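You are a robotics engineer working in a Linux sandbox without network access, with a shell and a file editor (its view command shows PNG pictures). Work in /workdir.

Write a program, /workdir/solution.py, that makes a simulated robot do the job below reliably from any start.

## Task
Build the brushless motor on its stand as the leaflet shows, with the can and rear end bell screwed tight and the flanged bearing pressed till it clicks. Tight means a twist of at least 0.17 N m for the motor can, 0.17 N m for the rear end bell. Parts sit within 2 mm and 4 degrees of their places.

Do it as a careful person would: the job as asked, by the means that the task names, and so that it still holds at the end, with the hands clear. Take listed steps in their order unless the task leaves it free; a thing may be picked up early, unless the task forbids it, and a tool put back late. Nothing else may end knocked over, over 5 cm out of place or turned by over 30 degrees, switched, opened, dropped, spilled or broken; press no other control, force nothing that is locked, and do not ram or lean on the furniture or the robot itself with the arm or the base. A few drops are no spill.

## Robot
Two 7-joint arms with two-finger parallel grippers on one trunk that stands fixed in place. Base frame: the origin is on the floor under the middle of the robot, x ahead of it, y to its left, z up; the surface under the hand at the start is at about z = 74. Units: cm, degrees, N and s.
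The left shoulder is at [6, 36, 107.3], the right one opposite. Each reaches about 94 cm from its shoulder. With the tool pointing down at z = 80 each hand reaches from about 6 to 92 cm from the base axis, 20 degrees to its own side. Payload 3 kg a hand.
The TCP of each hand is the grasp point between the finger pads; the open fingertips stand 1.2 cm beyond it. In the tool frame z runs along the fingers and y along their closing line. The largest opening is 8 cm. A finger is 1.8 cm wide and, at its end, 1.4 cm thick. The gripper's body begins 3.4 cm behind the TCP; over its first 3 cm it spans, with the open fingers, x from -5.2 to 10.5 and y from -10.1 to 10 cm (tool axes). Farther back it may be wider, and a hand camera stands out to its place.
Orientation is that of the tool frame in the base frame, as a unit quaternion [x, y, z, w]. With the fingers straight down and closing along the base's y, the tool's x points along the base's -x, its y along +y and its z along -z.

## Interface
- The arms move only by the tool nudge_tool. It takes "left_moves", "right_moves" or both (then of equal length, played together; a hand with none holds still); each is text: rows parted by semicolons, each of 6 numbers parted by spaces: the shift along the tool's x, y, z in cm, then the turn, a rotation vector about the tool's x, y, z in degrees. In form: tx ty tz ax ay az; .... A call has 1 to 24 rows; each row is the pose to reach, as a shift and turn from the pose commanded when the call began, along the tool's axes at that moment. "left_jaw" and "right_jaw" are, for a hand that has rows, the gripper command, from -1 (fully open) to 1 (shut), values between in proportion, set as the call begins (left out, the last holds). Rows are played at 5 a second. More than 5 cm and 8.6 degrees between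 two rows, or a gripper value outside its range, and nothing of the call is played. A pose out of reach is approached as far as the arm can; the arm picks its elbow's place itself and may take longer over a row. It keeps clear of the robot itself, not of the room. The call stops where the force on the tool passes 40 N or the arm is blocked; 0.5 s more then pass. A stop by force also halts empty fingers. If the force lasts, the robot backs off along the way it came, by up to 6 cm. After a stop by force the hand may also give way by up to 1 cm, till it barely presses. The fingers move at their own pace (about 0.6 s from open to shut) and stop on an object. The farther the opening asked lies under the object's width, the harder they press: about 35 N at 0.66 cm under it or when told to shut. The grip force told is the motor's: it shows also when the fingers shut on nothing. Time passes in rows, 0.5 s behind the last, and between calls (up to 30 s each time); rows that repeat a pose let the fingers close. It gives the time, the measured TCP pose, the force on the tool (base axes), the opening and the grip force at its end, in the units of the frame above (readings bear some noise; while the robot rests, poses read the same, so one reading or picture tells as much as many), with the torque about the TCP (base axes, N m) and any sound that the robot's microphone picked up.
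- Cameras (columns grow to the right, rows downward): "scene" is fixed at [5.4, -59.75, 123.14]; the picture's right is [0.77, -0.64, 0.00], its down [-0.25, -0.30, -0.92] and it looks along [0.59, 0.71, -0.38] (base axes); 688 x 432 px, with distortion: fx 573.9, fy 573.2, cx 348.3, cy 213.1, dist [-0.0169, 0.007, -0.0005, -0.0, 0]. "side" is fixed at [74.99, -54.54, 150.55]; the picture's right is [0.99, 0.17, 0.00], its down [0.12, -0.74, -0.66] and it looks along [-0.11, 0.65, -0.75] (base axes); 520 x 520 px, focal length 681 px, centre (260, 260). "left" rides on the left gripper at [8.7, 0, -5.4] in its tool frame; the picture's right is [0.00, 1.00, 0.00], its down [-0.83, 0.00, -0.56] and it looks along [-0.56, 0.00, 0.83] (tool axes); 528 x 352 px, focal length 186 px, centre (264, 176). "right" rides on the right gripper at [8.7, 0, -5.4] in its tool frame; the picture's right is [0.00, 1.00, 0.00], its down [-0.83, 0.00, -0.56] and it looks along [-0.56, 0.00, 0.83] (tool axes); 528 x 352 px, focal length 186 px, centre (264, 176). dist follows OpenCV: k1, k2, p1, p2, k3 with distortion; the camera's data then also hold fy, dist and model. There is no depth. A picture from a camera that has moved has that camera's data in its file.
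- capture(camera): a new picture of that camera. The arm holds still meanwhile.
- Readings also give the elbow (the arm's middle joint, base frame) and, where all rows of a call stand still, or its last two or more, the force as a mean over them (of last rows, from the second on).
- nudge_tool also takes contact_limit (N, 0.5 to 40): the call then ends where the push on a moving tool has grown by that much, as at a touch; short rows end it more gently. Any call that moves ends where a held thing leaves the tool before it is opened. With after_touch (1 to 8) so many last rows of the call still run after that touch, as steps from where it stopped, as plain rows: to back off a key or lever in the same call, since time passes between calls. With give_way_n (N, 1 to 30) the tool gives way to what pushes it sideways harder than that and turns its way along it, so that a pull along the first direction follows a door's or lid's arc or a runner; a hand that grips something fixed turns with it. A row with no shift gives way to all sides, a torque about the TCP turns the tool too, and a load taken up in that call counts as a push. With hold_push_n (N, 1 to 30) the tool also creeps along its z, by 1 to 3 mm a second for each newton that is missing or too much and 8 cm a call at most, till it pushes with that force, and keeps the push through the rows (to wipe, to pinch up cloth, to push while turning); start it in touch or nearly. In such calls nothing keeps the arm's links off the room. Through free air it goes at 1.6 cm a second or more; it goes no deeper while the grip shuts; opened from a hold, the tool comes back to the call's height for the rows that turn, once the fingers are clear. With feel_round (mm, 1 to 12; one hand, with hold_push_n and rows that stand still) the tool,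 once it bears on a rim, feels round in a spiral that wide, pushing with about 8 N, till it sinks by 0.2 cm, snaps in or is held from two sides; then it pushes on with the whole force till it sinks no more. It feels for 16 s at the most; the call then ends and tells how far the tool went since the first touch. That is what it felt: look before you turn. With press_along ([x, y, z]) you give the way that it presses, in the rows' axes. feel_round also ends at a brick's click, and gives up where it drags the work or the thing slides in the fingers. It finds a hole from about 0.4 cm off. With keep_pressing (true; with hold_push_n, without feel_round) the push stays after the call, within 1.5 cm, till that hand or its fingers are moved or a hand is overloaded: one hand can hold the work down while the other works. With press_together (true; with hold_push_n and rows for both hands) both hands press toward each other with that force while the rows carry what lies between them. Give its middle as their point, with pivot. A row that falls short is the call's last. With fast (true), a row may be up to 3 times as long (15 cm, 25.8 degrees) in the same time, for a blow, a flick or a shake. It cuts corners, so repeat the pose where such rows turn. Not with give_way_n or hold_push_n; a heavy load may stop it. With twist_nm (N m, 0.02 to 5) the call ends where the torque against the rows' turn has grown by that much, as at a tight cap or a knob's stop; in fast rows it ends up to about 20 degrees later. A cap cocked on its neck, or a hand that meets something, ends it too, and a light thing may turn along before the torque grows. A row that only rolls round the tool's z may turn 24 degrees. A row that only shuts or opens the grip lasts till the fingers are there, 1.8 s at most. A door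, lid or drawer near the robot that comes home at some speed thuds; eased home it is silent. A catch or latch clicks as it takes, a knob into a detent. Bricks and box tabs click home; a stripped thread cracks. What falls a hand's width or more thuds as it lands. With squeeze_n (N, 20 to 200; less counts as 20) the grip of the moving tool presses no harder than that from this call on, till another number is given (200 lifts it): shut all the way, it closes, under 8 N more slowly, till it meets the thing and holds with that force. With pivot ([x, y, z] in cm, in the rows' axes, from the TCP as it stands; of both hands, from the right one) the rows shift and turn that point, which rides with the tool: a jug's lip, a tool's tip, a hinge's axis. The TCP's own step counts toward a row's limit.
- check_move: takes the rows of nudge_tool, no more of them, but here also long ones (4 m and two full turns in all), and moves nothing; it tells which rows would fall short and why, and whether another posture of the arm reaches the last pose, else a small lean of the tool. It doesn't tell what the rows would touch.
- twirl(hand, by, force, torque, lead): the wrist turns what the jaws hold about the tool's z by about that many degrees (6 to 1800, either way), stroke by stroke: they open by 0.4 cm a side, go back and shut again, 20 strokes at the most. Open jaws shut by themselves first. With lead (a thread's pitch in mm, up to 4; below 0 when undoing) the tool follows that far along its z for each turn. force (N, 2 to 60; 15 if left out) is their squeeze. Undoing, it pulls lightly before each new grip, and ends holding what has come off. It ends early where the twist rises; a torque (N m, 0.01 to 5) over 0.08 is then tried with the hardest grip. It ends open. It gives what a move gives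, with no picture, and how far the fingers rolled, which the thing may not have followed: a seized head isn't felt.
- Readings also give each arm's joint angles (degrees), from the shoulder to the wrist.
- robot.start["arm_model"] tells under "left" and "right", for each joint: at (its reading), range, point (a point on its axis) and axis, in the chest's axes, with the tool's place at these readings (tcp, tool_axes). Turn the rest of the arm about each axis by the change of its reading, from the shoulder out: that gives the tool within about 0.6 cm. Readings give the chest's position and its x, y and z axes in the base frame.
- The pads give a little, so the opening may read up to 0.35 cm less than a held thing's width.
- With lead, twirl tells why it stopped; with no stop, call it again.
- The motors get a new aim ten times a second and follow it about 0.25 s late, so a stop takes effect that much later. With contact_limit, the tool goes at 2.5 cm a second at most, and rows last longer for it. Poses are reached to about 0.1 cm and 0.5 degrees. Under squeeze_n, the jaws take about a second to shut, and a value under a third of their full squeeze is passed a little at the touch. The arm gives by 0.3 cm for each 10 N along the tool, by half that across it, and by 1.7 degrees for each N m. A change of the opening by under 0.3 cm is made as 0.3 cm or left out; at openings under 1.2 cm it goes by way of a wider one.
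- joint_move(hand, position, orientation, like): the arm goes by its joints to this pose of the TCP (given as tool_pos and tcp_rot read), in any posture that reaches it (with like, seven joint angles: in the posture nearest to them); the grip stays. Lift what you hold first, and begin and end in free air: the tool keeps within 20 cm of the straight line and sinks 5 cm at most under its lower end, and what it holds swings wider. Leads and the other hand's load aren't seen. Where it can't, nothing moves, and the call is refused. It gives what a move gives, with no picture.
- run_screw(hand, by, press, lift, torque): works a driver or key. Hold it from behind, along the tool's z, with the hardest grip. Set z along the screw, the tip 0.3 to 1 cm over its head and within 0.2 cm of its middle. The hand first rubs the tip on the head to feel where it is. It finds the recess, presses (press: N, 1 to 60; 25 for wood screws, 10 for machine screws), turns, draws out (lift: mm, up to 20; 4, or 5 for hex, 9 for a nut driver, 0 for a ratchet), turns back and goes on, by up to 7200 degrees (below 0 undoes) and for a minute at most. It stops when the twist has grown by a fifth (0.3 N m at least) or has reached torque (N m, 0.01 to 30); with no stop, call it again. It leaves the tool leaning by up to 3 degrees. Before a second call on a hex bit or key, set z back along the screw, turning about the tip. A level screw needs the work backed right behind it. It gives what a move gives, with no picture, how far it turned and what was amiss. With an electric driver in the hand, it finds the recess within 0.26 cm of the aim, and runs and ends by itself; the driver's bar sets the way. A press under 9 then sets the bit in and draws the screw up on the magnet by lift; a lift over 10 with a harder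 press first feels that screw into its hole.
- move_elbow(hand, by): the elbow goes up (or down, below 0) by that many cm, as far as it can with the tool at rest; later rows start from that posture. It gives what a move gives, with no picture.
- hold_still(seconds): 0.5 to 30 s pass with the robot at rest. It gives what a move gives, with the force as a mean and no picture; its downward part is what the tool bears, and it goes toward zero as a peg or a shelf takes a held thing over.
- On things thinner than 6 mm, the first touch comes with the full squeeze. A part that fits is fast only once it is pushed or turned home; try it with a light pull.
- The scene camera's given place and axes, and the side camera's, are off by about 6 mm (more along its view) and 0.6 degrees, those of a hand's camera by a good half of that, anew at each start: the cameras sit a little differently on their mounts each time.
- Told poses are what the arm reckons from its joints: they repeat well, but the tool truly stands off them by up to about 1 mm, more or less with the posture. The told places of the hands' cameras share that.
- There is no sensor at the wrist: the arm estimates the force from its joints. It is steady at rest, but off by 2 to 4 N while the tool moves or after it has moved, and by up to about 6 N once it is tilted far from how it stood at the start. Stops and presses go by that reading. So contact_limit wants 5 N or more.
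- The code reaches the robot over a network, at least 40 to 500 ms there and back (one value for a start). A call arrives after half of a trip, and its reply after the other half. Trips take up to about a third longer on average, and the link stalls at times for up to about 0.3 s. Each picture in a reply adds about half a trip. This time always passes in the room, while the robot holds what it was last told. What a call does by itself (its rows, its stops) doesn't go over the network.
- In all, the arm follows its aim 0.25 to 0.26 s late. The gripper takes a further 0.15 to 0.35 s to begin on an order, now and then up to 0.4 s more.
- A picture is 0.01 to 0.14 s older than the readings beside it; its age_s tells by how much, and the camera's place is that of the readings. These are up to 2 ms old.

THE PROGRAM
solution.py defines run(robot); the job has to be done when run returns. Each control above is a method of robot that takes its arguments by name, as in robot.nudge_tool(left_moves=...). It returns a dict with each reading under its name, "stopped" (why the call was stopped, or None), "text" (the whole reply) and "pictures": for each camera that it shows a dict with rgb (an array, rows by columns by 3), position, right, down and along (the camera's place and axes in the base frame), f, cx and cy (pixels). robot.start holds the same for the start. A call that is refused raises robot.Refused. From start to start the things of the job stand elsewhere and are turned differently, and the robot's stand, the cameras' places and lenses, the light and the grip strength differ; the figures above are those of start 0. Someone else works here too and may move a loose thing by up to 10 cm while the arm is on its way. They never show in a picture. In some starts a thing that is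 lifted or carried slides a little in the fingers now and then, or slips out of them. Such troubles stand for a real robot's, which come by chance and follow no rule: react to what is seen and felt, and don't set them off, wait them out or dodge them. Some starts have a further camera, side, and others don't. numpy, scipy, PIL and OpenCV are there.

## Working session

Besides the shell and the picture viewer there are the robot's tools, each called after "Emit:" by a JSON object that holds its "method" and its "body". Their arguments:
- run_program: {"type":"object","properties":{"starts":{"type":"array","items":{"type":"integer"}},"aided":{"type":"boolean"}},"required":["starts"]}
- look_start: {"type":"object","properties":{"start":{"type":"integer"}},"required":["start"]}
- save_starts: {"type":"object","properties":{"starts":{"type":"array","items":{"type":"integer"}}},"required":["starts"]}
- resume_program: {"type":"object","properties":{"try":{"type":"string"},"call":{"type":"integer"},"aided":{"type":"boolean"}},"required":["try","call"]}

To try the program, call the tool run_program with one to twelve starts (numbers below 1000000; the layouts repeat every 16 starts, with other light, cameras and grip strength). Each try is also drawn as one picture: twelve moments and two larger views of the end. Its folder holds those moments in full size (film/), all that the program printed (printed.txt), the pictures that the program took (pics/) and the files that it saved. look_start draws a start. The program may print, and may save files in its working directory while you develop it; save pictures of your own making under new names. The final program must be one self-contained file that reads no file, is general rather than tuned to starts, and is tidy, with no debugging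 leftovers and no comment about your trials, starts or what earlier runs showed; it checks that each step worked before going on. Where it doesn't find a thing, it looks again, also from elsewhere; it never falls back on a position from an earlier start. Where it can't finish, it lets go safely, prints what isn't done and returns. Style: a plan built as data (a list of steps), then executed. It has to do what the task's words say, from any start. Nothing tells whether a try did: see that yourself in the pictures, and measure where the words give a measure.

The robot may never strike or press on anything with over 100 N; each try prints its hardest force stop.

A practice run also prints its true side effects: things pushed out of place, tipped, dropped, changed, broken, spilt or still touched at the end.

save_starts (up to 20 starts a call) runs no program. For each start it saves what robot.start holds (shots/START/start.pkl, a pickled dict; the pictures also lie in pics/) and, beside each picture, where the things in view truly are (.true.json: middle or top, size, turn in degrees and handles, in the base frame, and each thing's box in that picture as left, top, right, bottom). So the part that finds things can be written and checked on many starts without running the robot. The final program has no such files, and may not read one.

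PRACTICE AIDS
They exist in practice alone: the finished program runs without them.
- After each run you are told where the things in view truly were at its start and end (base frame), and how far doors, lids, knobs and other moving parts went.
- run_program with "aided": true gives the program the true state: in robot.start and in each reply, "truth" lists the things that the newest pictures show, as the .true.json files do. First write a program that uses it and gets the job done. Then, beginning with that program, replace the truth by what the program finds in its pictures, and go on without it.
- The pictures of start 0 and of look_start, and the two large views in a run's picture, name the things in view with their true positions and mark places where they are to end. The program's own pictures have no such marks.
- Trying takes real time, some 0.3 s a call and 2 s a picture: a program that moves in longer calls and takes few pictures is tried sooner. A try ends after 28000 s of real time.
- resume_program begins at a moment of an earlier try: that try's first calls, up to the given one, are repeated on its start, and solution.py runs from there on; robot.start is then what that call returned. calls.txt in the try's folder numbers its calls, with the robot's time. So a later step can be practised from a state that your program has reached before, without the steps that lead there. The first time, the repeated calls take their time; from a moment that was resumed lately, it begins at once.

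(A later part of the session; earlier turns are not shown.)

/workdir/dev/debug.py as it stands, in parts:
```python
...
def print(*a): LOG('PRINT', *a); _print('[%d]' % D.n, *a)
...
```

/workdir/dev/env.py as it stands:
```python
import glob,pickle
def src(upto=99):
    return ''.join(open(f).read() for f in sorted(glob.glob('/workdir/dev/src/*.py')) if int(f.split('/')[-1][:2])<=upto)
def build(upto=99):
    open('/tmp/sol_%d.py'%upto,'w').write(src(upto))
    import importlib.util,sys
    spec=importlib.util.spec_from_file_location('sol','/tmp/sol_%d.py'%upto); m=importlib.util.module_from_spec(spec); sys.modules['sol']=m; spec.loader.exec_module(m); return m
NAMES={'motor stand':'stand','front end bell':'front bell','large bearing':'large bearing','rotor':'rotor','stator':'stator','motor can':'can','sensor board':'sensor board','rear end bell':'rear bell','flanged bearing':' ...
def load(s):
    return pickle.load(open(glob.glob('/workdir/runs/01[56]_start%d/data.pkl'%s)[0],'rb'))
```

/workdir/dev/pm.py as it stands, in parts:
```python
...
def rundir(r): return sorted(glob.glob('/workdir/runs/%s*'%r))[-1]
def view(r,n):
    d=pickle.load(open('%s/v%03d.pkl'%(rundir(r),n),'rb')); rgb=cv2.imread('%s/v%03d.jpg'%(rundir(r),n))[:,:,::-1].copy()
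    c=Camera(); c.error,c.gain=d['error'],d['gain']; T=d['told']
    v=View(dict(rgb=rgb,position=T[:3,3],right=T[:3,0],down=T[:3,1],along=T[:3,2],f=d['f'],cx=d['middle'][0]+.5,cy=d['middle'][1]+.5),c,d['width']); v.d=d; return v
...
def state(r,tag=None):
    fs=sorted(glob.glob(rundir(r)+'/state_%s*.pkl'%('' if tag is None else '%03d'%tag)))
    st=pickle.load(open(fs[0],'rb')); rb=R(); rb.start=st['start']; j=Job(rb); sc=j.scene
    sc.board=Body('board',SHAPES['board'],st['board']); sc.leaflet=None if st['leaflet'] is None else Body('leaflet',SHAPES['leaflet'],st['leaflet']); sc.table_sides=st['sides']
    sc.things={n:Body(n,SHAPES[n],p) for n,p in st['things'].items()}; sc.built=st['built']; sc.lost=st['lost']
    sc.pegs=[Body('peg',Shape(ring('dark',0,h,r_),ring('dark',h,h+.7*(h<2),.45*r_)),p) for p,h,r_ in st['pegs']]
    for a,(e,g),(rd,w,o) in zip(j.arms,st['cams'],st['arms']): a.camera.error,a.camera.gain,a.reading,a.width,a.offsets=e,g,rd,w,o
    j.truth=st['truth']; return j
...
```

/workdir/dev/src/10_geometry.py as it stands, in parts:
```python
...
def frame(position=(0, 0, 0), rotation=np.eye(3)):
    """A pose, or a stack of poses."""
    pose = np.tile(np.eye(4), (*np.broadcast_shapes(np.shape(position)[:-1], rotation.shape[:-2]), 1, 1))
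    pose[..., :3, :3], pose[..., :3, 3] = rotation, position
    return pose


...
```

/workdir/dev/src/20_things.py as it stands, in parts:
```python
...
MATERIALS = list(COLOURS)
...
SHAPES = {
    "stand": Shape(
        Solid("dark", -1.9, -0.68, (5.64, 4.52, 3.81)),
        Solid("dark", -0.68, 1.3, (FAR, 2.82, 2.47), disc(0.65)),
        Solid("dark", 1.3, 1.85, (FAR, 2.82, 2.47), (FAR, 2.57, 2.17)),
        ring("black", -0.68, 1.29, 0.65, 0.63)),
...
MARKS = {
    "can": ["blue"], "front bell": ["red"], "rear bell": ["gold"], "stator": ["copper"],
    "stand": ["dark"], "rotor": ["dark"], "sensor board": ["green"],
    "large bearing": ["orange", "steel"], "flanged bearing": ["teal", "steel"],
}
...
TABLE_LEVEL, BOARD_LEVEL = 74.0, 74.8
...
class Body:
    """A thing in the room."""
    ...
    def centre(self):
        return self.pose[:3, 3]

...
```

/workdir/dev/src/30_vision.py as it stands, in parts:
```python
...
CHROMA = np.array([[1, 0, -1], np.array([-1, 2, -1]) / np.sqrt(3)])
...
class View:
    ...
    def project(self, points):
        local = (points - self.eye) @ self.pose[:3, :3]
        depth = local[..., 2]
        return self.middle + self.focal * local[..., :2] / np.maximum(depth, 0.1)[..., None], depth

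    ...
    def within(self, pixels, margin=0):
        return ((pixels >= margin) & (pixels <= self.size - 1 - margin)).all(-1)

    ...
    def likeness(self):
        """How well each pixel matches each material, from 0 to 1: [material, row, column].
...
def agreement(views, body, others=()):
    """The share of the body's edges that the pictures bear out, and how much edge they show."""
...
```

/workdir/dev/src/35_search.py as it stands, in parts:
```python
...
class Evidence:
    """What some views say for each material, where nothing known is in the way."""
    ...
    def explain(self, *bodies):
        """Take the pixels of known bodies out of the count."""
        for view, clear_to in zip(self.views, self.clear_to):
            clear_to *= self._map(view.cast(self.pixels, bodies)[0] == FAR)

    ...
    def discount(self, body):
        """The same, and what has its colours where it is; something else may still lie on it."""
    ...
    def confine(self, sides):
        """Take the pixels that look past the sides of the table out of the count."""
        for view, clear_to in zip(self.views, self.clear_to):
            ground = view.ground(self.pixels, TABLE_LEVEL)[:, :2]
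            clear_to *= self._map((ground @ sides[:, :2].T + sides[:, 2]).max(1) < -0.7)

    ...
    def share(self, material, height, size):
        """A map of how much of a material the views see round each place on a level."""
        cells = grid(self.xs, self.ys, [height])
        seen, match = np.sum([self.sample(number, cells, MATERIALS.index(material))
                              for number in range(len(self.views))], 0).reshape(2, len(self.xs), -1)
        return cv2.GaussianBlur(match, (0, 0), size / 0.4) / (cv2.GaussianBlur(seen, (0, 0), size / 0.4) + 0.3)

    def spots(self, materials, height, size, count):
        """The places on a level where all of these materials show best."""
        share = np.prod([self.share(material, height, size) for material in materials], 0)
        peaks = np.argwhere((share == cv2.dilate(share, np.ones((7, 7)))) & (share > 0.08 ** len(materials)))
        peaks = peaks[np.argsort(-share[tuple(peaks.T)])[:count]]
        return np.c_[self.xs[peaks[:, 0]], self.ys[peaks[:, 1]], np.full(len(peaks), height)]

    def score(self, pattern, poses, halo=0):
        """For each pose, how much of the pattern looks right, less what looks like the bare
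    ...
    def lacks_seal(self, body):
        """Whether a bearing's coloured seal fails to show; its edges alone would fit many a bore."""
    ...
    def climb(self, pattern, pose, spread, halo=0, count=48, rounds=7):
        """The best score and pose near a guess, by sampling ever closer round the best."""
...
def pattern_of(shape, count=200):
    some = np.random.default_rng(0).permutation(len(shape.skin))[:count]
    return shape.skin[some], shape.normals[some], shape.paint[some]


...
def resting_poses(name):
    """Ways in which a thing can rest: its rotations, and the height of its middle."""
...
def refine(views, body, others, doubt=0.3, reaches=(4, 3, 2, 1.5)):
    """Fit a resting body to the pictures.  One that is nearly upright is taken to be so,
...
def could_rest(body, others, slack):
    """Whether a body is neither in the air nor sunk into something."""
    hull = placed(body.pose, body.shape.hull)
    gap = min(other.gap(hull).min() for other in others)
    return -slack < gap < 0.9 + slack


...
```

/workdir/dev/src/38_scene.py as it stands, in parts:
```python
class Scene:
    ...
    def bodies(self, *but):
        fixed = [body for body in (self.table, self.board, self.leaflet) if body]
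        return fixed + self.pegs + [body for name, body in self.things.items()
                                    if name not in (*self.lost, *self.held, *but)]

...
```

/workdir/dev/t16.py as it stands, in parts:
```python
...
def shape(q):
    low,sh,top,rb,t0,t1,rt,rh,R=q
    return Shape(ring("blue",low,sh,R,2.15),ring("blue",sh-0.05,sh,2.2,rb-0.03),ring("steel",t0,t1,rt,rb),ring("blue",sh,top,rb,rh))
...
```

```bash
cd /workdir/dev && cat > t25.py <<'E'
from pm import *
def dbg(r,tag,e,name):
    j=state(r,tag); sc=j.scene; ns=[int(f[-7:-4]) for f in sorted(glob.glob(rundir(r)+'/v*.jpg'))]; vs=[view(r,n) for n in ns if tag<=n<=e]
    T=vs[-1].d['truth'][name]; c=np.array(T['centre']); print('==',r,name,c)
    ev=Evidence(vs); ev.confine(sc.table_sides)
    for b in sc.bodies():
        if b.shape.extent<10: ev.discount(b)
    ev.explain(sc.leaflet); sh=SHAPES[name]; pat=pattern_of(sh); halo=.3+.15*sh.radius; others=sc.bodies()
    for rot,h in resting_poses(name):
        sp=ev.spots(MARKS[name],BOARD_LEVEL+h,.6*sh.radius,7); print(' spots',np.linalg.norm(sp-c,axis=1))
        P=frame(c,rot); s=ev.score(pat,P,halo); s,p=ev.climb(pat,P[s.argmax()],(.5,.5,.35,8,8,10),halo); b=Body(name,sh,p)
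        print('  climb %.2f'%s,b.centre-c,b.axis,could_rest(b,others,1),end=' ')
        views=[v for v in vs if v.within(v.project(c)[0],-30)]; refine(views,b,others); print('| refined',b.centre-c,b.axis,'%.2f/%.0f'%agreement(views,b,others),could_rest(b,others,.5),ev.lacks_seal(b))
    for m in MARKS[name]: print('  share',m,ev.share(m,c[2],.6*sh.radius)[np.abs(ev.xs-c[0]).argmin(),np.abs(ev.ys-c[1]).argmin()])
if __name__=='__main__':
  dbg('034_start4',422,440,'flanged bearing'); dbg('034_start3',365,383,'flanged bearing'); dbg('034_start2',509,528,'flanged bearing'); dbg('034_start0',540,558,'flanged bearing'); dbg('034_start1',97,115,'large bearing')
E
python t25.py
```

```text
== 034_start4 flanged bearing [57.8 -8.7 75.7]
 spots [53.86 12.02 21.92 22.68 26.55 21.92 22.34]
  climb 0.65 [-0.08 -0.07  0.22] [0.07 0.04 1.  ] True | refined [-0.06 -0.03  0.02] [-0. -0.  1.] 0.44/703 True False
 spots [53.59 12.01 32.79 22.67 28.1  21.52 27.8 ]
  climb 0.31 [-0.19  0.17  0.11] [-0.77  0.63 -0.07] True | refined [-0.31  0.11  0.06] [-0.64  0.44 -0.64] 0.29/508 True False
  share teal 0.13379239
  share steel 0.42765808
== 034_start3 flanged bearing [68.5 -7.  75.7]
 spots [56.4  56.77 24.89 32.26 21.17 15.66 51.59]
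  climb 0.40 [ 0.01 -0.06  0.17] [0.04 0.08 1.  ] True | refined [-0.01 -0.03  0.02] [ 0. -0.  1.] 0.27/707 True False
 spots [24.89 32.26 15.28 21.16 50.45 56.   18.01]
  climb 0.26 [ 0.08 -0.06  0.13] [-0.65  0.76 -0.03] True | refined [ 0.18 -0.19  0.27] [-0.52  0.85 -0.09] 0.23/508 True False
  share teal 0.17591134
  share steel 0.3609724
== 034_start2 flanged bearing [62.3 -4.9 75.1]
 spots [ 0.29 21.69 24.59 28.47 54.69 31.35 25.94]
  climb 0.52 [ 0.01 -0.11  0.04] [ 0.06 -0.03  1.  ] True | refined [-0.11  0.01  0.02] [ 0. -0.  1.] 0.19/522 True False
 spots [ 0.38 21.3  24.6  54.69 31.35 32.58 21.23]
  climb 0.32 [0.02 0.04 0.17] [ 0.91 -0.41 -0.05] True | refined [ 0.07 -0.06  0.66] [ 0.85 -0.51 -0.13] 0.21/430 True False
  share teal 0.34383515
  share steel 0.4572969
== 034_start0 flanged bearing [52.8 -8.9 75.1]
 spots [ 0.34 53.58 52.54 26.96 29.42 25.83 64.44]
  climb 0.48 [-0.08 -0.02  0.1 ] [-0.06 -0.02  1.  ] True | refined [-0.09 -0.04  0.05] [-0. -0.  1.] 0.22/691 True False
 spots [53.19 52.54  0.42 20.95 29.43 34.31 56.58]
  climb 0.23 [-0.12  0.05  0.06] [-0.11  0.99 -0.  ] True | refined [-0.08  0.27  0.14] [-0.09  0.94 -0.32] 0.24/488 False False
  share teal 0.29185677
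  share steel 0.34627718
== 034_start1 large bearing [55.5  9.3 75.9]
 spots []
  climb 0.43 [-0.14  0.29 -0.05] [ 0.27 -0.04  0.96] True | refined [ 0.11  0.49 -0.13] [-0. -0.  1.] 0.13/751 True True
 spots []
  climb 0.67 [-0.11  0.05  0.15] [ 0.32 -0.95 -0.06] True | refined [-0.09 -0.07  0.27] [ 0.21 -0.97 -0.1 ] 0.26/597 True True
  share orange 0.0
  share steel 0.45230353
```

```bash
cd /workdir/dev && cat > t26.py <<'E'
from pm import *
def cands(r,tag,e,name):
    j=state(r,tag); sc=j.scene; ns=[int(f[-7:-4]) for f in sorted(glob.glob(rundir(r)+'/v*.jpg'))]; vs=[view(r,n) for n in ns if tag<=n<=e]
    T=vs[-1].d['truth'][name]; c=np.array(T['centre']); print('==',r,name,c)
    ev=Evidence(vs); ev.confine(sc.table_sides)
    for b in sc.bodies():
        if b.shape.extent<10: ev.discount(b)
    ev.explain(sc.leaflet); sh=SHAPES[name]; pat=pattern_of(sh); halo=.3+.15*sh.radius; others=sc.bodies(); out=[]
    for rot,h in resting_poses(name)[:1]:
        for k,sp in enumerate(ev.spots(MARKS[name],BOARD_LEVEL+h,.6*sh.radius,30)):
            P=frame(sp,rot); s0=ev.score(pat,P,halo); s,p=ev.climb(pat,P[s0.argmax()],(.5,.5,.35,8,8,10),halo); b=Body(name,sh,p)
            views=[v for v in vs if v.within(v.project(b.centre)[0],-30)]; refine(views,b,others)
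            out.append((-s,'#%d s0 %.2f s %.2f at %s d %.1f  %.2f/%.0f rest %d lacks %d'%(k,s0.max(),s,b.centre.round(1),np.linalg.norm(b.centre-c),*agreement(views,b,others),could_rest(b,others,.5),ev.lacks_seal(b))))
    for o in sorted(out)[:4]: print('  ',o[1])
cands('034_start4',422,440,'flanged bearing'); cands('034_start3',365,383,'flanged bearing'); cands('034_start2',509,528,'flanged bearing'); cands('034_start0',540,558,'flanged bearing')
r='034_start1'
for k in (101,104,107,110,113,115,118,120):
    if not os.path.exists(rundir(r)+'/v%03d.pkl'%k): continue
    v=view(r,k); p=v.project(np.array((55.5,9.3,75.9)))[0].round().astype(int)
    if not v.within(p,15): continue
    col=(cv2.GaussianBlur(v.rgb*v.camera.gain,(0,0),.7)+6)[p[1]-14:p[1]+15,p[0]-14:p[0]+15].reshape(-1,3); light=col.mean(1); ch=col@CHROMA.T/(3*light[:,None]); i=np.argsort(-ch[:,0])[:12]
    print(k,'light %.0f sat %.2f hue %.0f'%(light[i].mean(),np.linalg.norm(ch[i],axis=1).mean(),np.degrees(np.arctan2(ch[i,1],ch[i,0])).mean()), v.likeness()[MATERIALS.index('orange')][p[1]-14:p[1]+15,p[0]-14:p[0]+15].max())
E
python t26.py
```

```text
== 034_start4 flanged bearing [57.8 -8.7 75.7]
   #26 s0 0.05 s 0.63 at [57.7 -8.7 75.7] d 0.1  0.44/705 rest 1 lacks 0
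   #1 s0 -0.07 s 0.29 at [46.6 -6.1 76.6] d 11.5  0.08/475 rest 1 lacks 0
   #21 s0 -0.09 s 0.22 at [ 47.8 -13.4  76.5] d 11.1  0.20/390 rest 1 lacks 0
   #11 s0 -0.34 s 0.00 at [ 69.1 -32.5  75.9] d 26.4  0.25/222 rest 1 lacks 0
== 034_start3 flanged bearing [68.5 -7.  75.7]
   #17 s0 -0.05 s 0.38 at [68.5 -7.  75.7] d 0.0  0.27/711 rest 1 lacks 0
   #22 s0 -0.05 s 0.15 at [ 60.  -12.6  76.2] d 10.2  0.11/219 rest 0 lacks 1
   #21 s0 -0.07 s 0.06 at [ 55.5 -10.2  76.2] d 13.4  0.10/448 rest 0 lacks 0
   #2 s0 -0.09 s 0.02 at [ 61.3 -31.3  75.1] d 25.4  0.18/81 rest 1 lacks 0
== 034_start2 flanged bearing [62.3 -4.9 75.1]
   #0 s0 0.38 s 0.53 at [62.2 -4.9 75.1] d 0.1  0.19/520 rest 1 lacks 0
   #4 s0 -0.11 s 0.03 at [56.5 49.2 75.8] d 54.4  0.17/4 rest 0 lacks 0
   #7 s0 -0.30 s 0.03 at [56.7 48.5 76.3] d 53.7  0.00/0 rest 0 lacks 0
   #10 s0 -0.78 s 0.00 at [89.2 -3.1 76.8] d 27.0  0.11/287 rest 0 lacks 0
== 034_start0 flanged bearing [52.8 -8.9 75.1]
   #0 s0 0.39 s 0.47 at [52.7 -9.  75.1] d 0.1  0.22/701 rest 1 lacks 0
   #15 s0 -0.18 s 0.03 at [48.  -2.4 75.8] d 8.1  0.00/0 rest 0 lacks 1
   #5 s0 -0.30 s 0.01 at [ 50.4 -35.6  75.2] d 26.8  0.14/108 rest 1 lacks 0
   #14 s0 -0.77 s 0.00 at [81.9  8.7 76.5] d 34.0  0.16/535 rest 1 lacks 0
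101 light 163 sat 0.01 hue -165 0.0
110 light 88 sat 0.03 hue -42 0.0
118 light 50 sat 0.17 hue -18 1.0
120 light 44 sat 0.20 hue -18 1.0
```

```bash
cd /workdir/dev; ls; wc -l src/*.py; cat src/35_search.py
```

```text
all12.sh
all9.sh
crops.py
data.py
debug.py
e1.py
e10.py
e11.py
e12.py
e13.py
e2.py
e3.py
e4.py
e5.py
e6.py
e7.py
e8.py
e9.py
env.py
exp.py
hand_overlay.py
lg.sh
lib0.py
mk.py
mock.py
mock.sh
mont.py
p.py
pm.py
rel.py
short.py
src
sub.py
sum.py
t1.py
t10.py
t11.py
t12.py
t13.py
t14.py
t15.py
t16.py
t17.py
t18.py
t19.py
t2.py
t20.py
t21.py
t22.py
t23.py
t24.py
t25.py
t26.py
t3.py
t4.py
t5.py
t6.py
t7.py
t8.py
t9.py
vt.py
x1.py
x2.py
x3.py
  232 src/10_geometry.py
  197 src/20_things.py
  224 src/30_vision.py
  211 src/35_search.py
  157 src/38_scene.py
  232 src/40_arm.py
  301 src/50_plan.py
  379 src/60_job.py
 1933 total


# ---------------------------------------------------------------- finding things

class Evidence:
    """What some views say for each material, where nothing known is in the way."""
    coarse = 4

    def __init__(self, views):
        self.views = views
        self.likeness = [view.likeness() for view in views]
        columns, rows = (np.arange(0, size, self.coarse) + self.coarse / 2 for size in views[0].size)
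        self.pixels, self.rows = grid(rows, columns)[:, ::-1], len(rows)
        self.clear_to = [self._map(view.cast(self.pixels, view.hand)[0]) for view in views]
        self.random = np.random.default_rng(0)
        self.xs, self.ys = (np.arange(low, high, 0.4) for low, high in WORK_AREA)

    def _map(self, values):
        return cv2.erode(np.float32(values).reshape(self.rows, -1), np.ones((2, 2)))

    def explain(self, *bodies):
        """Take the pixels of known bodies out of the count."""
        for view, clear_to in zip(self.views, self.clear_to):
            clear_to *= self._map(view.cast(self.pixels, bodies)[0] == FAR)

    def screen(self, body):
        """Take what lies behind a body out of the count."""
        for view, clear_to in zip(self.views, self.clear_to):
            np.minimum(clear_to, self._map(view.cast(self.pixels, [body])[0]), out=clear_to)

    def discount(self, body):
        """The same, and what has its colours where it is; something else may still lie on it."""
        for view, clear_to, likeness in zip(self.views, self.clear_to, self.likeness):
            depth = self._map(view.cast(self.pixels, [body])[0])
            np.minimum(clear_to, depth + 0.3, out=clear_to)
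            rows, columns = np.nonzero(np.kron(depth < FAR, np.ones((self.coarse, self.coarse), bool)))
            there = likeness[:, rows, columns]
            likeness[:, rows, columns] = there * (there[body.shape.materials].max(0) < 0.25)

    def confine(self, sides):
        """Take the pixels that look past the sides of the table out of the count."""
        for view, clear_to in zip(self.views, self.clear_to):
            ground = view.ground(self.pixels, TABLE_LEVEL)[:, :2]
            clear_to *= self._map((ground @ sides[:, :2].T + sides[:, 2]).max(1) < -0.7)

    def table_sides(self):
        bare = cv2.erode(np.uint8(self.share("table", TABLE_LEVEL, 0.8) > 0.6), np.ones((5, 5)))
        return ConvexHull(grid(self.xs, self.ys)[bare.ravel() > 0]).equations - (0, 0, 0.8)

    def sample(self, number, points, *paints):
        """Where one view sees these points, and how well they match each of the paints there."""
        view = self.views[number]
        pixels, depth = view.project(points)
        column, row = np.moveaxis(np.clip(pixels.round(), 0, view.size - 1).astype(int), -1, 0)
        clear_to = self.clear_to[number][row // self.coarse, column // self.coarse]
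        seen = np.float32(view.within(pixels) & (depth > 2) & (depth < clear_to))
        return seen, *(self.likeness[number][paint, row, column] * seen for paint in paints)

    def share(self, material, height, size):
        """A map of how much of a material the views see round each place on a level."""
        cells = grid(self.xs, self.ys, [height])
        seen, match = np.sum([self.sample(number, cells, MATERIALS.index(material))
                              for number in range(len(self.views))], 0).reshape(2, len(self.xs), -1)
        return cv2.GaussianBlur(match, (0, 0), size / 0.4) / (cv2.GaussianBlur(seen, (0, 0), size / 0.4) + 0.3)

    def spots(self, materials, height, size, count):
        """The places on a level where all of these materials show best."""
        share = np.prod([self.share(material, height, size) for material in materials], 0)
        peaks = np.argwhere((share == cv2.dilate(share, np.ones((7, 7)))) & (share > 0.08 ** len(materials)))
        peaks = peaks[np.argsort(-share[tuple(peaks.T)])[:count]]
        return np.c_[self.xs[peaks[:, 0]], self.ys[peaks[:, 1]], np.full(len(peaks), height)]

    def score(self, pattern, poses, halo=0):
        """For each pose, how much of the pattern looks right, less what looks like the bare
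        work top, and less what looks the same a halo's width beyond its outline."""
        skin, normals, paint = pattern
        points, normals = placed(poses, skin), normals @ np.swapaxes(poses[:, :3, :3], 1, 2)
        total = np.zeros(len(poses))
        for number, view in enumerate(self.views):
            sight = unit(view.eye - points)
            facing = (sight * normals).sum(-1)
            _, match, bare = self.sample(number, points, paint, MATERIALS.index("other"))
            total += ((match - bare * (1 - match)) * np.maximum(facing, 0)).mean(1)
            if halo:
                beyond = points + halo * unit(normals - facing[..., None] * sight)
                total -= 0.5 * (self.sample(number, beyond, paint)[1] * (np.abs(facing) < 0.35)).mean(1)
        return total

    def lacks_seal(self, body):
        """Whether a bearing's coloured seal fails to show; its edges alone would fit many a bore."""
        if "bearing" not in body.name:
            return False
        paint = MATERIALS.index(MARKS[body.name][0])
        seal = body.shape.paint == paint
        points, normals = placed(body.pose, body.shape.skin[seal]), body.shape.normals[seal] @ body.pose[:3, :3].T
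        seen, match = sum(np.array(self.sample(number, points, paint)) @ (unit(view.eye - points) * normals).sum(1).clip(0)
                          for number, view in enumerate(self.views))
        return match < 0.12 * seen

    def climb(self, pattern, pose, spread, halo=0, count=48, rounds=7):
        """The best score and pose near a guess, by sampling ever closer round the best."""
        mean, spread = np.zeros(6), np.array(spread, float)
        for _ in range(rounds):
            twists = mean + spread * self.random.normal(size=(count, 6))
            twists[0] = mean
            poses = frame(pose[:3, 3] + twists[:, :3], turn(twists[:, 3:]) @ pose[:3, :3])
            scores = self.score(pattern, poses, halo)
            best = np.argsort(-scores)[:count // 6]
            mean, spread = twists[best].mean(0), 0.5 * (spread + twists[best].std(0))
        return scores[best[0]], poses[best[0]]


def pattern_of(shape, count=200):
    some = np.random.default_rng(0).permutation(len(shape.skin))[:count]
    return shape.skin[some], shape.normals[some], shape.paint[some]


def flat_pattern(**patches):
    points = np.concatenate(list(patches.values()))
    paint = np.repeat([MATERIALS.index(name) for name in patches], [len(patch) for patch in patches.values()])
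    return points, np.tile(UP, (len(points), 1)), paint


def best_of(found, least):
    score, pose = max(found, key=lambda pair: pair[0], default=(0, None))
    return pose if score > least else None


def find_board(views):
    evidence, shape = Evidence(views), SHAPES["board"]
    pattern = flat_pattern(board=shape.skin[shape.paint == MATERIALS.index("board")][::3])
    pose = best_of((evidence.climb(pattern, frame(spot, spun(yaw)), (3, 3, 0, 0, 0, 15), rounds=12)
                    for spot in evidence.spots(["board"], BOARD_LEVEL, 9, 2) for yaw in (0, 90)), 0.15)
    return None if pose is None else Body("board", shape, pose)


def find_leaflet(evidence, board):
    """The leaflet is paper that leans back from a strip of bare table beyond the board."""
    lean = frame(rotation=turn(LEAFLET_LEAN * Y))
    pattern = flat_pattern(
        paper=placed(lean, grid([0], np.arange(-20.5, 21), [0.5, 1.5, 3])),
        table=np.r_[grid([-0.5, -1.5], np.arange(-22.5, 23), [0]), grid([0.5, 1.5, 3], [-23, -22, 22, 23], [0])])
    guesses = board.centre * (1, 1, 0) + grid([18, 24], [-12, 0, 12], [TABLE_LEVEL])
    pose = best_of((evidence.climb(pattern, frame(guess), (3, 6, 0, 0, 0, 4), 0, 90, 10) for guess in guesses), 0.2)
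    return None if pose is None else Body("leaflet", SHAPES["leaflet"], pose @ lean)


def resting_poses(name):
    """Ways in which a thing can rest: its rotations, and the height of its middle."""
    shape = SHAPES[name]
    ways = [(spun(np.arange(0, 180, 15) if name in KEYED else [0]), 0.2 - shape.bottom)]
    if name not in ("stand", "sensor board"):
        ways.append((spun(np.arange(0, 360, 20)) @ turn(90 * Y), shape.radius - 0.3))
    return ways


def guises(name, pose):
    """A pose, and those that its edges tell from it better than its colours do."""
    ends = [0] if name in ("stand", "flanged bearing", *REVERSIBLE) else [0, 180]
    spins = [0, 45, 90, 135] if name in KEYED else [0]
    return [pose] + [pose @ frame(rotation=turn(end * X) @ spun(spin)) for end in ends for spin in spins if end or spin]


def refine(views, body, others, doubt=0.3, reaches=(4, 3, 2, 1.5)):
    """Fit a resting body to the pictures.  One that is nearly upright is taken to be so,
    and one that is nearly level with the table, the board or a peg to stand on it."""
    fit(views, [([body], [doubt] * 3 + [8] * 3)], others, reaches=reaches)
    upright = UP * np.sign(body.axis[2])
    if angle_between(body.axis, upright) < (15 if body.name == "stand" else 3 + 20 / body.shape.extent ** 2):
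        body.pose = frame(body.centre, turn(swing(body.axis, upright)) @ body.pose[:3, :3])
        levels = np.array([TABLE_LEVEL, BOARD_LEVEL, BOARD_LEVEL + PEGS.get(body.name, (0,))[0]])
        drop = min(body.foot - levels, key=abs)
        standing = abs(drop) < 0.4
        body.pose = shifted(body.pose, -drop * standing * UP)
        fit(views, [([body], [0.3, 0.3, 0.025 if standing else 0.2, 0.01, 0.01, 4])], others, reaches=(3, 2, 1.5))


def could_rest(body, others, slack):
    """Whether a body is neither in the air nor sunk into something."""
    hull = placed(body.pose, body.shape.hull)
    gap = min(other.gap(hull).min() for other in others)
    return -slack < gap < 0.9 + slack


def find(evidence, name, others, hints=()):
    """Search the views for a thing; None unless its colours and its edges are both there."""
    shape, pattern = SHAPES[name], pattern_of(SHAPES[name])
    halo, tilt = 0.3 + 0.15 * shape.radius, 1 if name == "stand" else 8
    guesses = list(hints)
    for rotations, height in resting_poses(name):
        for spot in evidence.spots(MARKS[name], BOARD_LEVEL + height, 0.6 * shape.radius, 7):
            poses = frame(spot, rotations)
            guesses.append(poses[evidence.score(pattern, poses, halo).argmax()])
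    spread = (0.4 + 0.15 * shape.radius,) * 2 + (0.35, tilt, tilt, 10)
    climbed = [evidence.climb(pattern, guess, spread, halo) for guess in guesses]
    climbed = [(score, pose) for score, pose in climbed if could_rest(Body(name, shape, pose), others, 1.0)]
    climbed.sort(key=lambda pair: -pair[0])
    found = []
    for score, pose in climbed[:3]:
        if score < 0.6 * climbed[0][0]:
            break
        views = [view for view in evidence.views if view.within(view.project(pose[:3, 3])[0], -30)]
        for guise in guises(name, pose) if views else ():
            body = Body(name, shape, guise)
            refine(views, body, others)
            share, length = agreement(views, body, others)
            if share > LEAST_AGREEMENT and length > 15 and could_rest(body, others, 0.5) and not evidence.lacks_seal(body):
                upset = body.axis[2] < -0.7 and name not in REVERSIBLE or abs(body.axis[2]) < 0.7 and name not in LONG
                likely = 0.3 if upset else 1
                found.append((likely * score * length * (share - LEAST_AGREEMENT) ** 3, body))
    return best_of(found, 0)
```

```bash
cd /workdir/dev; cat src/38_scene.py; cat t24.py; cat t25.py; cat t26.py
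```

```text
class Scene:
    """Where everything is, as far as the pictures have shown."""

    def __init__(self):
        self.table = Body("table", SHAPES["table"], frame((60, 0, TABLE_LEVEL)))
        self.board = self.leaflet = self.table_sides = None
        self.pegs, self.things, self.built = [], {}, ["stand"]
        self.lost, self.held = set(MARKS), set()
        self.stand_level = None

    @property
    def motor(self):
        """The stand and what has been built on it."""
        return [self.things[name] for name in self.built]

    def bodies(self, *but):
        fixed = [body for body in (self.table, self.board, self.leaflet) if body]
        return fixed + self.pegs + [body for name, body in self.things.items()
                                    if name not in (*self.lost, *self.held, *but)]

    def obstacles(self):
        """All bodies but those in the hands, the lost ones too where they were last seen."""
        return self.bodies() + [body for name, body in self.things.items() if name in self.lost]

    def map_out(self, views):
        """Calibrate the cameras on the board, and find the table's sides and the leaflet."""
        for camera in dict.fromkeys(view.camera for view in views):
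            colours = [view.colour_at(placed(self.board.pose, grid(range(-12, 13), range(-19, 20), [0])))
                       for view in views if view.camera is camera]
            camera.gain = np.float32(BOARD_COLOUR / np.mean(colours, 0))
        fit(views, [([self.board], BOARD_DOUBT)], [self.table], reaches=(10, 8, 6, 4, 3, 2), calibrate=True)
        evidence = Evidence(views)
        self.table_sides, self.leaflet = evidence.table_sides(), find_leaflet(evidence, self.board)

    def calibrate(self, views):
        free = [([body], [0.3, 0.3, 0.1] + [0.01 if abs(body.axis[2]) > 0.9999 else 4] * 2 + [4])
                for name, body in self.things.items() if name not in self.lost]
        fit(views, [([self.board], BOARD_DOUBT)] + free, self.bodies(), reaches=(3, 2, 1.5), calibrate=True)

    def check(self, views, *but):
        """Count as lost what the views should show plainly and do not."""
        for name, body in self.things.items():
            near = [view for view in views if np.linalg.norm(view.eye - body.centre) < 20 + 4 * body.shape.extent]
            if near and name not in (*but, *self.lost, *self.held, *self.built[1:]):
                trial = body.copy()
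                fit(near, [([trial], [0.15] * 3 + [1] * 3)], self.bodies(name), reaches=(3, 2))
                share, length = agreement(near, trial, self.bodies(name))
                if (share < 0.65 * LEAST_AGREEMENT and length > 40
                        and Evidence(near).score(pattern_of(body.shape), body.pose[None])[0] < 0):
                    self.lose(name)

    def lose(self, name):
        self.lost |= set(self.built) if name in self.built else {name}

    def seek(self, views):
        """Search the views for whatever is lost."""
        evidence = Evidence(views)
        evidence.confine(self.table_sides)
        for body in self.bodies():
            if body.shape.extent < 10:
                evidence.discount(body)
        for name in [name for name in MARKS if name in self.lost and name not in self.built[1:]]:
            if self.leaflet:
                (evidence.screen if name in VIVID else evidence.explain)(self.leaflet)
            body = find(evidence, name, self.bodies(), self.places_on_motor(name))
            if body:
                evidence.explain(*self.enter(body))

    def places_on_motor(self, name):
        """Where a part may have come down if it fell over the motor."""
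        if PARTS[name].onto not in set(self.built) - self.lost:
            return []
        return [shifted(self.seat(name, frame()), height * UP) for height in np.linspace(0, PARTS[name].entry, 3)]

    def enter(self, body):
        """Note where a thing was found; gives it, with what it bears or stands on."""
        group = self.motor if body.name == "stand" and "stand" in self.things else [self.things.setdefault(body.name, body)]
        if body.name == "stand" and body.pose[:3, 0] @ group[0].pose[:3, 0] < 0:
            body.pose = body.pose @ frame(rotation=spun(180))
        carry(group, body.pose)
        if body.name == "stand":
            self.stand_level = body.centre[2]
        self.lost -= {member.name for member in group}
        holds, height, radius = PEGS.get(body.name, (None,) * 3)
        if height and body.axis[2] > 0.99 and abs(body.foot - BOARD_LEVEL - holds) < 0.2:
            peg = Shape(ring("dark", 0, height, radius), ring("dark", height, height + 0.7 * bool(holds), 0.45 * radius))
            self.pegs.append(Body("peg", peg, frame((*body.centre[:2], BOARD_LEVEL))))
            return group + self.pegs[-1:]
        return group

    def sight(self, views, name):
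        """Refine a loose thing's pose from close by; whether the newest view has it there."""
        body, others, found = self.things[name], self.bodies(name), []
        for guise in guises(name, body.pose):
            trial = Body(name, body.shape, guise)
            refine(views, trial, others, doubt=0.2, reaches=(6, 4, 2, 1.5))
            share, length = agreement(views[-1:], trial, others)
            if share > LEAST_AGREEMENT * (1 if len(views) == 1 else 0.7) and length > 15:
                handicap = 0.07 * (guise is not body.pose) + 0.12 * (trial.axis[2] < body.axis[2] - 1)
                share, length = agreement(views, trial, others)
                found.append(((share - handicap - 0.4) * (length if name in FLAT else 1), trial.pose))
        if found:
            body.pose = best_of(found, -np.inf)
        return bool(found) and not Evidence(views).lacks_seal(body)

    def sight_motor(self, views):
        """The same for the stand with all that is on it.  The stand's own glossy sides are
        too vague for this, so it goes by the parts, or at first by the stand's bore."""
        stand, *parts = motor = self.motor
        level = (self.stand_level - stand.centre[2]) * UP
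        marks = [mark.copy() for mark in parts] or [Body("bore", SHAPES["bore"], stand.pose)]
        first, others = marks[0].pose, self.bodies(*self.built[1:])
        carry(marks, shifted(first, level))
        fit(views, [(marks, [0.3, 0.3, 0.05, 0.01, 0.01, 0.01])], others, reaches=(6, 4, 2, 1.5))
        shares, lengths = np.transpose([agreement(views[-1:], mark, others + marks) for mark in marks])
        there = shares @ lengths >= (0.35 if parts else 0.22) * lengths.sum() or lengths.sum() < 12
        if there:
            carry(motor, shifted(stand.pose, marks[0].centre - first[:3, 3]))
        return there

    def seat(self, name, near):
        """The upright pose of a part in its seat that is turned most like another pose."""
        stand, part = self.things["stand"], PARTS[name]
        rotation = uprighted(near)[:3, :3]
        if name in KEYED:
            rotation = spun(wrapped(heading(stand.pose[:3, 0]) - heading(rotation[:, 0]), 180)) @ rotation
        return frame((*self.things[part.onto].centre[:2], stand.centre[2] + part.seat), rotation)

    def in_seat(self, name):
        body = self.things[name]
        if name in REVERSIBLE and body.axis[2] < 0:
            body.pose = body.pose @ frame(rotation=turn(180 * X))
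        miss = twist_between(self.seat(name, body.pose), body.pose)
        return np.linalg.norm(miss[:3]) < 0.25 and np.linalg.norm(miss[3:5]) < 4 and abs(miss[5]) < 6

    def sight_seated(self, views, name):
        """Whether a part that has just been let go sits in its place; if so, it counts as built in."""
        body = self.things[name]
        body.pose = self.seat(name, body.pose)
        if not self.sight_motor(views):
            self.lose("stand")
        body.pose = seat = self.seat(name, body.pose)
        fit(views, [([body], [0.1, 0.1, 0.1, 2, 2, 2])], self.bodies(), reaches=(4, 3, 2, 1.5))
        if agreement(views, body, self.bodies())[0] < LEAST_AGREEMENT or Evidence(views).lacks_seal(body):
            self.lose(name)
        elif self.in_seat(name):
            body.pose = seat
            self.built.append(name)
        return name in self.built

    def sink(self, name, by=FAR):
        """Note that a part has gone deeper, at the most till it is home."""
        body, part = self.things[name], PARTS[name]
        left = body.centre[2] - (self.things["stand"].centre[2] + part.seat - part.run)
        body.pose = shifted(body.pose, -min(by, left) * UP)
"""replay the seeks after each loss: run, state tag, first and last view"""
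from pm import *
import re
def replay(r,tag,a,b):
    j=state(r,tag); sc=j.scene; ns=[int(f[-7:-4]) for f in sorted(glob.glob(rundir(r)+'/v*.jpg'))]; vs=[view(r,n) for n in ns if a<=n<=b]
    T=vs[-1].d['truth']; lost=set(sc.lost); t=time.time(); sc.seek(vs)
    for n in lost: print(r,tag,len(vs),n,'NOT FOUND' if n in sc.lost else 'err %s tilt %.0f'%(sc.things[n].centre-T[n]['centre'],angle_between(sc.things[n].axis,UP)),'true tilt',T[n].get('tilt'),'%.0fs'%(time.time()-t),flush=True)
    return j
if __name__=='__main__':
  for pat in sys.argv[1:]:
    for d in sorted(glob.glob('/workdir/runs/%s*'%pat)):
        r=d.split('/')[-1]; L=open(d+'/log.txt').read().splitlines()
        for i,l in enumerate(L):
            if 'slipped out' in l:
                tag=int(l.split()[0]); e=next((int(x.split()[0]) for x in L[i:] if 'seek:' in x),None)
                if e is None: continue
                j0=state(r,tag); name=re.search('the (.*) slipped',l)[1]
                st=pickle.load(open(glob.glob(d+'/state_%03d.pkl'%tag)[0],'rb')); st['lost']={name}; pickle.dump(st,open(d+'/state_%03d.pkl'%tag,'wb'))
                replay(r,tag,tag,e)
from pm import *
def dbg(r,tag,e,name):
    j=state(r,tag); sc=j.scene; ns=[int(f[-7:-4]) for f in sorted(glob.glob(rundir(r)+'/v*.jpg'))]; vs=[view(r,n) for n in ns if tag<=n<=e]
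    T=vs[-1].d['truth'][name]; c=np.array(T['centre']); print('==',r,name,c)
    ev=Evidence(vs); ev.confine(sc.table_sides)
    for b in sc.bodies():
        if b.shape.extent<10: ev.discount(b)
    ev.explain(sc.leaflet); sh=SHAPES[name]; pat=pattern_of(sh); halo=.3+.15*sh.radius; others=sc.bodies()
    for rot,h in resting_poses(name):
        sp=ev.spots(MARKS[name],BOARD_LEVEL+h,.6*sh.radius,7); print(' spots',np.linalg.norm(sp-c,axis=1))
        P=frame(c,rot); s=ev.score(pat,P,halo); s,p=ev.climb(pat,P[s.argmax()],(.5,.5,.35,8,8,10),halo); b=Body(name,sh,p)
        print('  climb %.2f'%s,b.centre-c,b.axis,could_rest(b,others,1),end=' ')
        views=[v for v in vs if v.within(v.project(c)[0],-30)]; refine(views,b,others); print('| refined',b.centre-c,b.axis,'%.2f/%.0f'%agreement(views,b,others),could_rest(b,others,.5),ev.lacks_seal(b))
    for m in MARKS[name]: print('  share',m,ev.share(m,c[2],.6*sh.radius)[np.abs(ev.xs-c[0]).argmin(),np.abs(ev.ys-c[1]).argmin()])
if __name__=='__main__':
  dbg('034_start4',422,440,'flanged bearing'); dbg('034_start3',365,383,'flanged bearing'); dbg('034_start2',509,528,'flanged bearing'); dbg('034_start0',540,558,'flanged bearing'); dbg('034_start1',97,115,'large bearing')
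from pm import *
def cands(r,tag,e,name):
    j=state(r,tag); sc=j.scene; ns=[int(f[-7:-4]) for f in sorted(glob.glob(rundir(r)+'/v*.jpg'))]; vs=[view(r,n) for n in ns if tag<=n<=e]
    T=vs[-1].d['truth'][name]; c=np.array(T['centre']); print('==',r,name,c)
    ev=Evidence(vs); ev.confine(sc.table_sides)
    for b in sc.bodies():
        if b.shape.extent<10: ev.discount(b)
    ev.explain(sc.leaflet); sh=SHAPES[name]; pat=pattern_of(sh); halo=.3+.15*sh.radius; others=sc.bodies(); out=[]
    for rot,h in resting_poses(name)[:1]:
        for k,sp in enumerate(ev.spots(MARKS[name],BOARD_LEVEL+h,.6*sh.radius,30)):
            P=frame(sp,rot); s0=ev.score(pat,P,halo); s,p=ev.climb(pat,P[s0.argmax()],(.5,.5,.35,8,8,10),halo); b=Body(name,sh,p)
            views=[v for v in vs if v.within(v.project(b.centre)[0],-30)]; refine(views,b,others)
            out.append((-s,'#%d s0 %.2f s %.2f at %s d %.1f  %.2f/%.0f rest %d lacks %d'%(k,s0.max(),s,b.centre.round(1),np.linalg.norm(b.centre-c),*agreement(views,b,others),could_rest(b,others,.5),ev.lacks_seal(b))))
    for o in sorted(out)[:4]: print('  ',o[1])
cands('034_start4',422,440,'flanged bearing'); cands('034_start3',365,383,'flanged bearing'); cands('034_start2',509,528,'flanged bearing'); cands('034_start0',540,558,'flanged bearing')
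r='034_start1'
for k in (101,104,107,110,113,115,118,120):
    if not os.path.exists(rundir(r)+'/v%03d.pkl'%k): continue
    v=view(r,k); p=v.project(np.array((55.5,9.3,75.9)))[0].round().astype(int)
    if not v.within(p,15): continue
    col=(cv2.GaussianBlur(v.rgb*v.camera.gain,(0,0),.7)+6)[p[1]-14:p[1]+15,p[0]-14:p[0]+15].reshape(-1,3); light=col.mean(1); ch=col@CHROMA.T/(3*light[:,None]); i=np.argsort(-ch[:,0])[:12]
    print(k,'light %.0f sat %.2f hue %.0f'%(light[i].mean(),np.linalg.norm(ch[i],axis=1).mean(),np.degrees(np.arctan2(ch[i,1],ch[i,0])).mean()), v.likeness()[MATERIALS.index('orange')][p[1]-14:p[1]+15,p[0]-14:p[0]+15].max())
```

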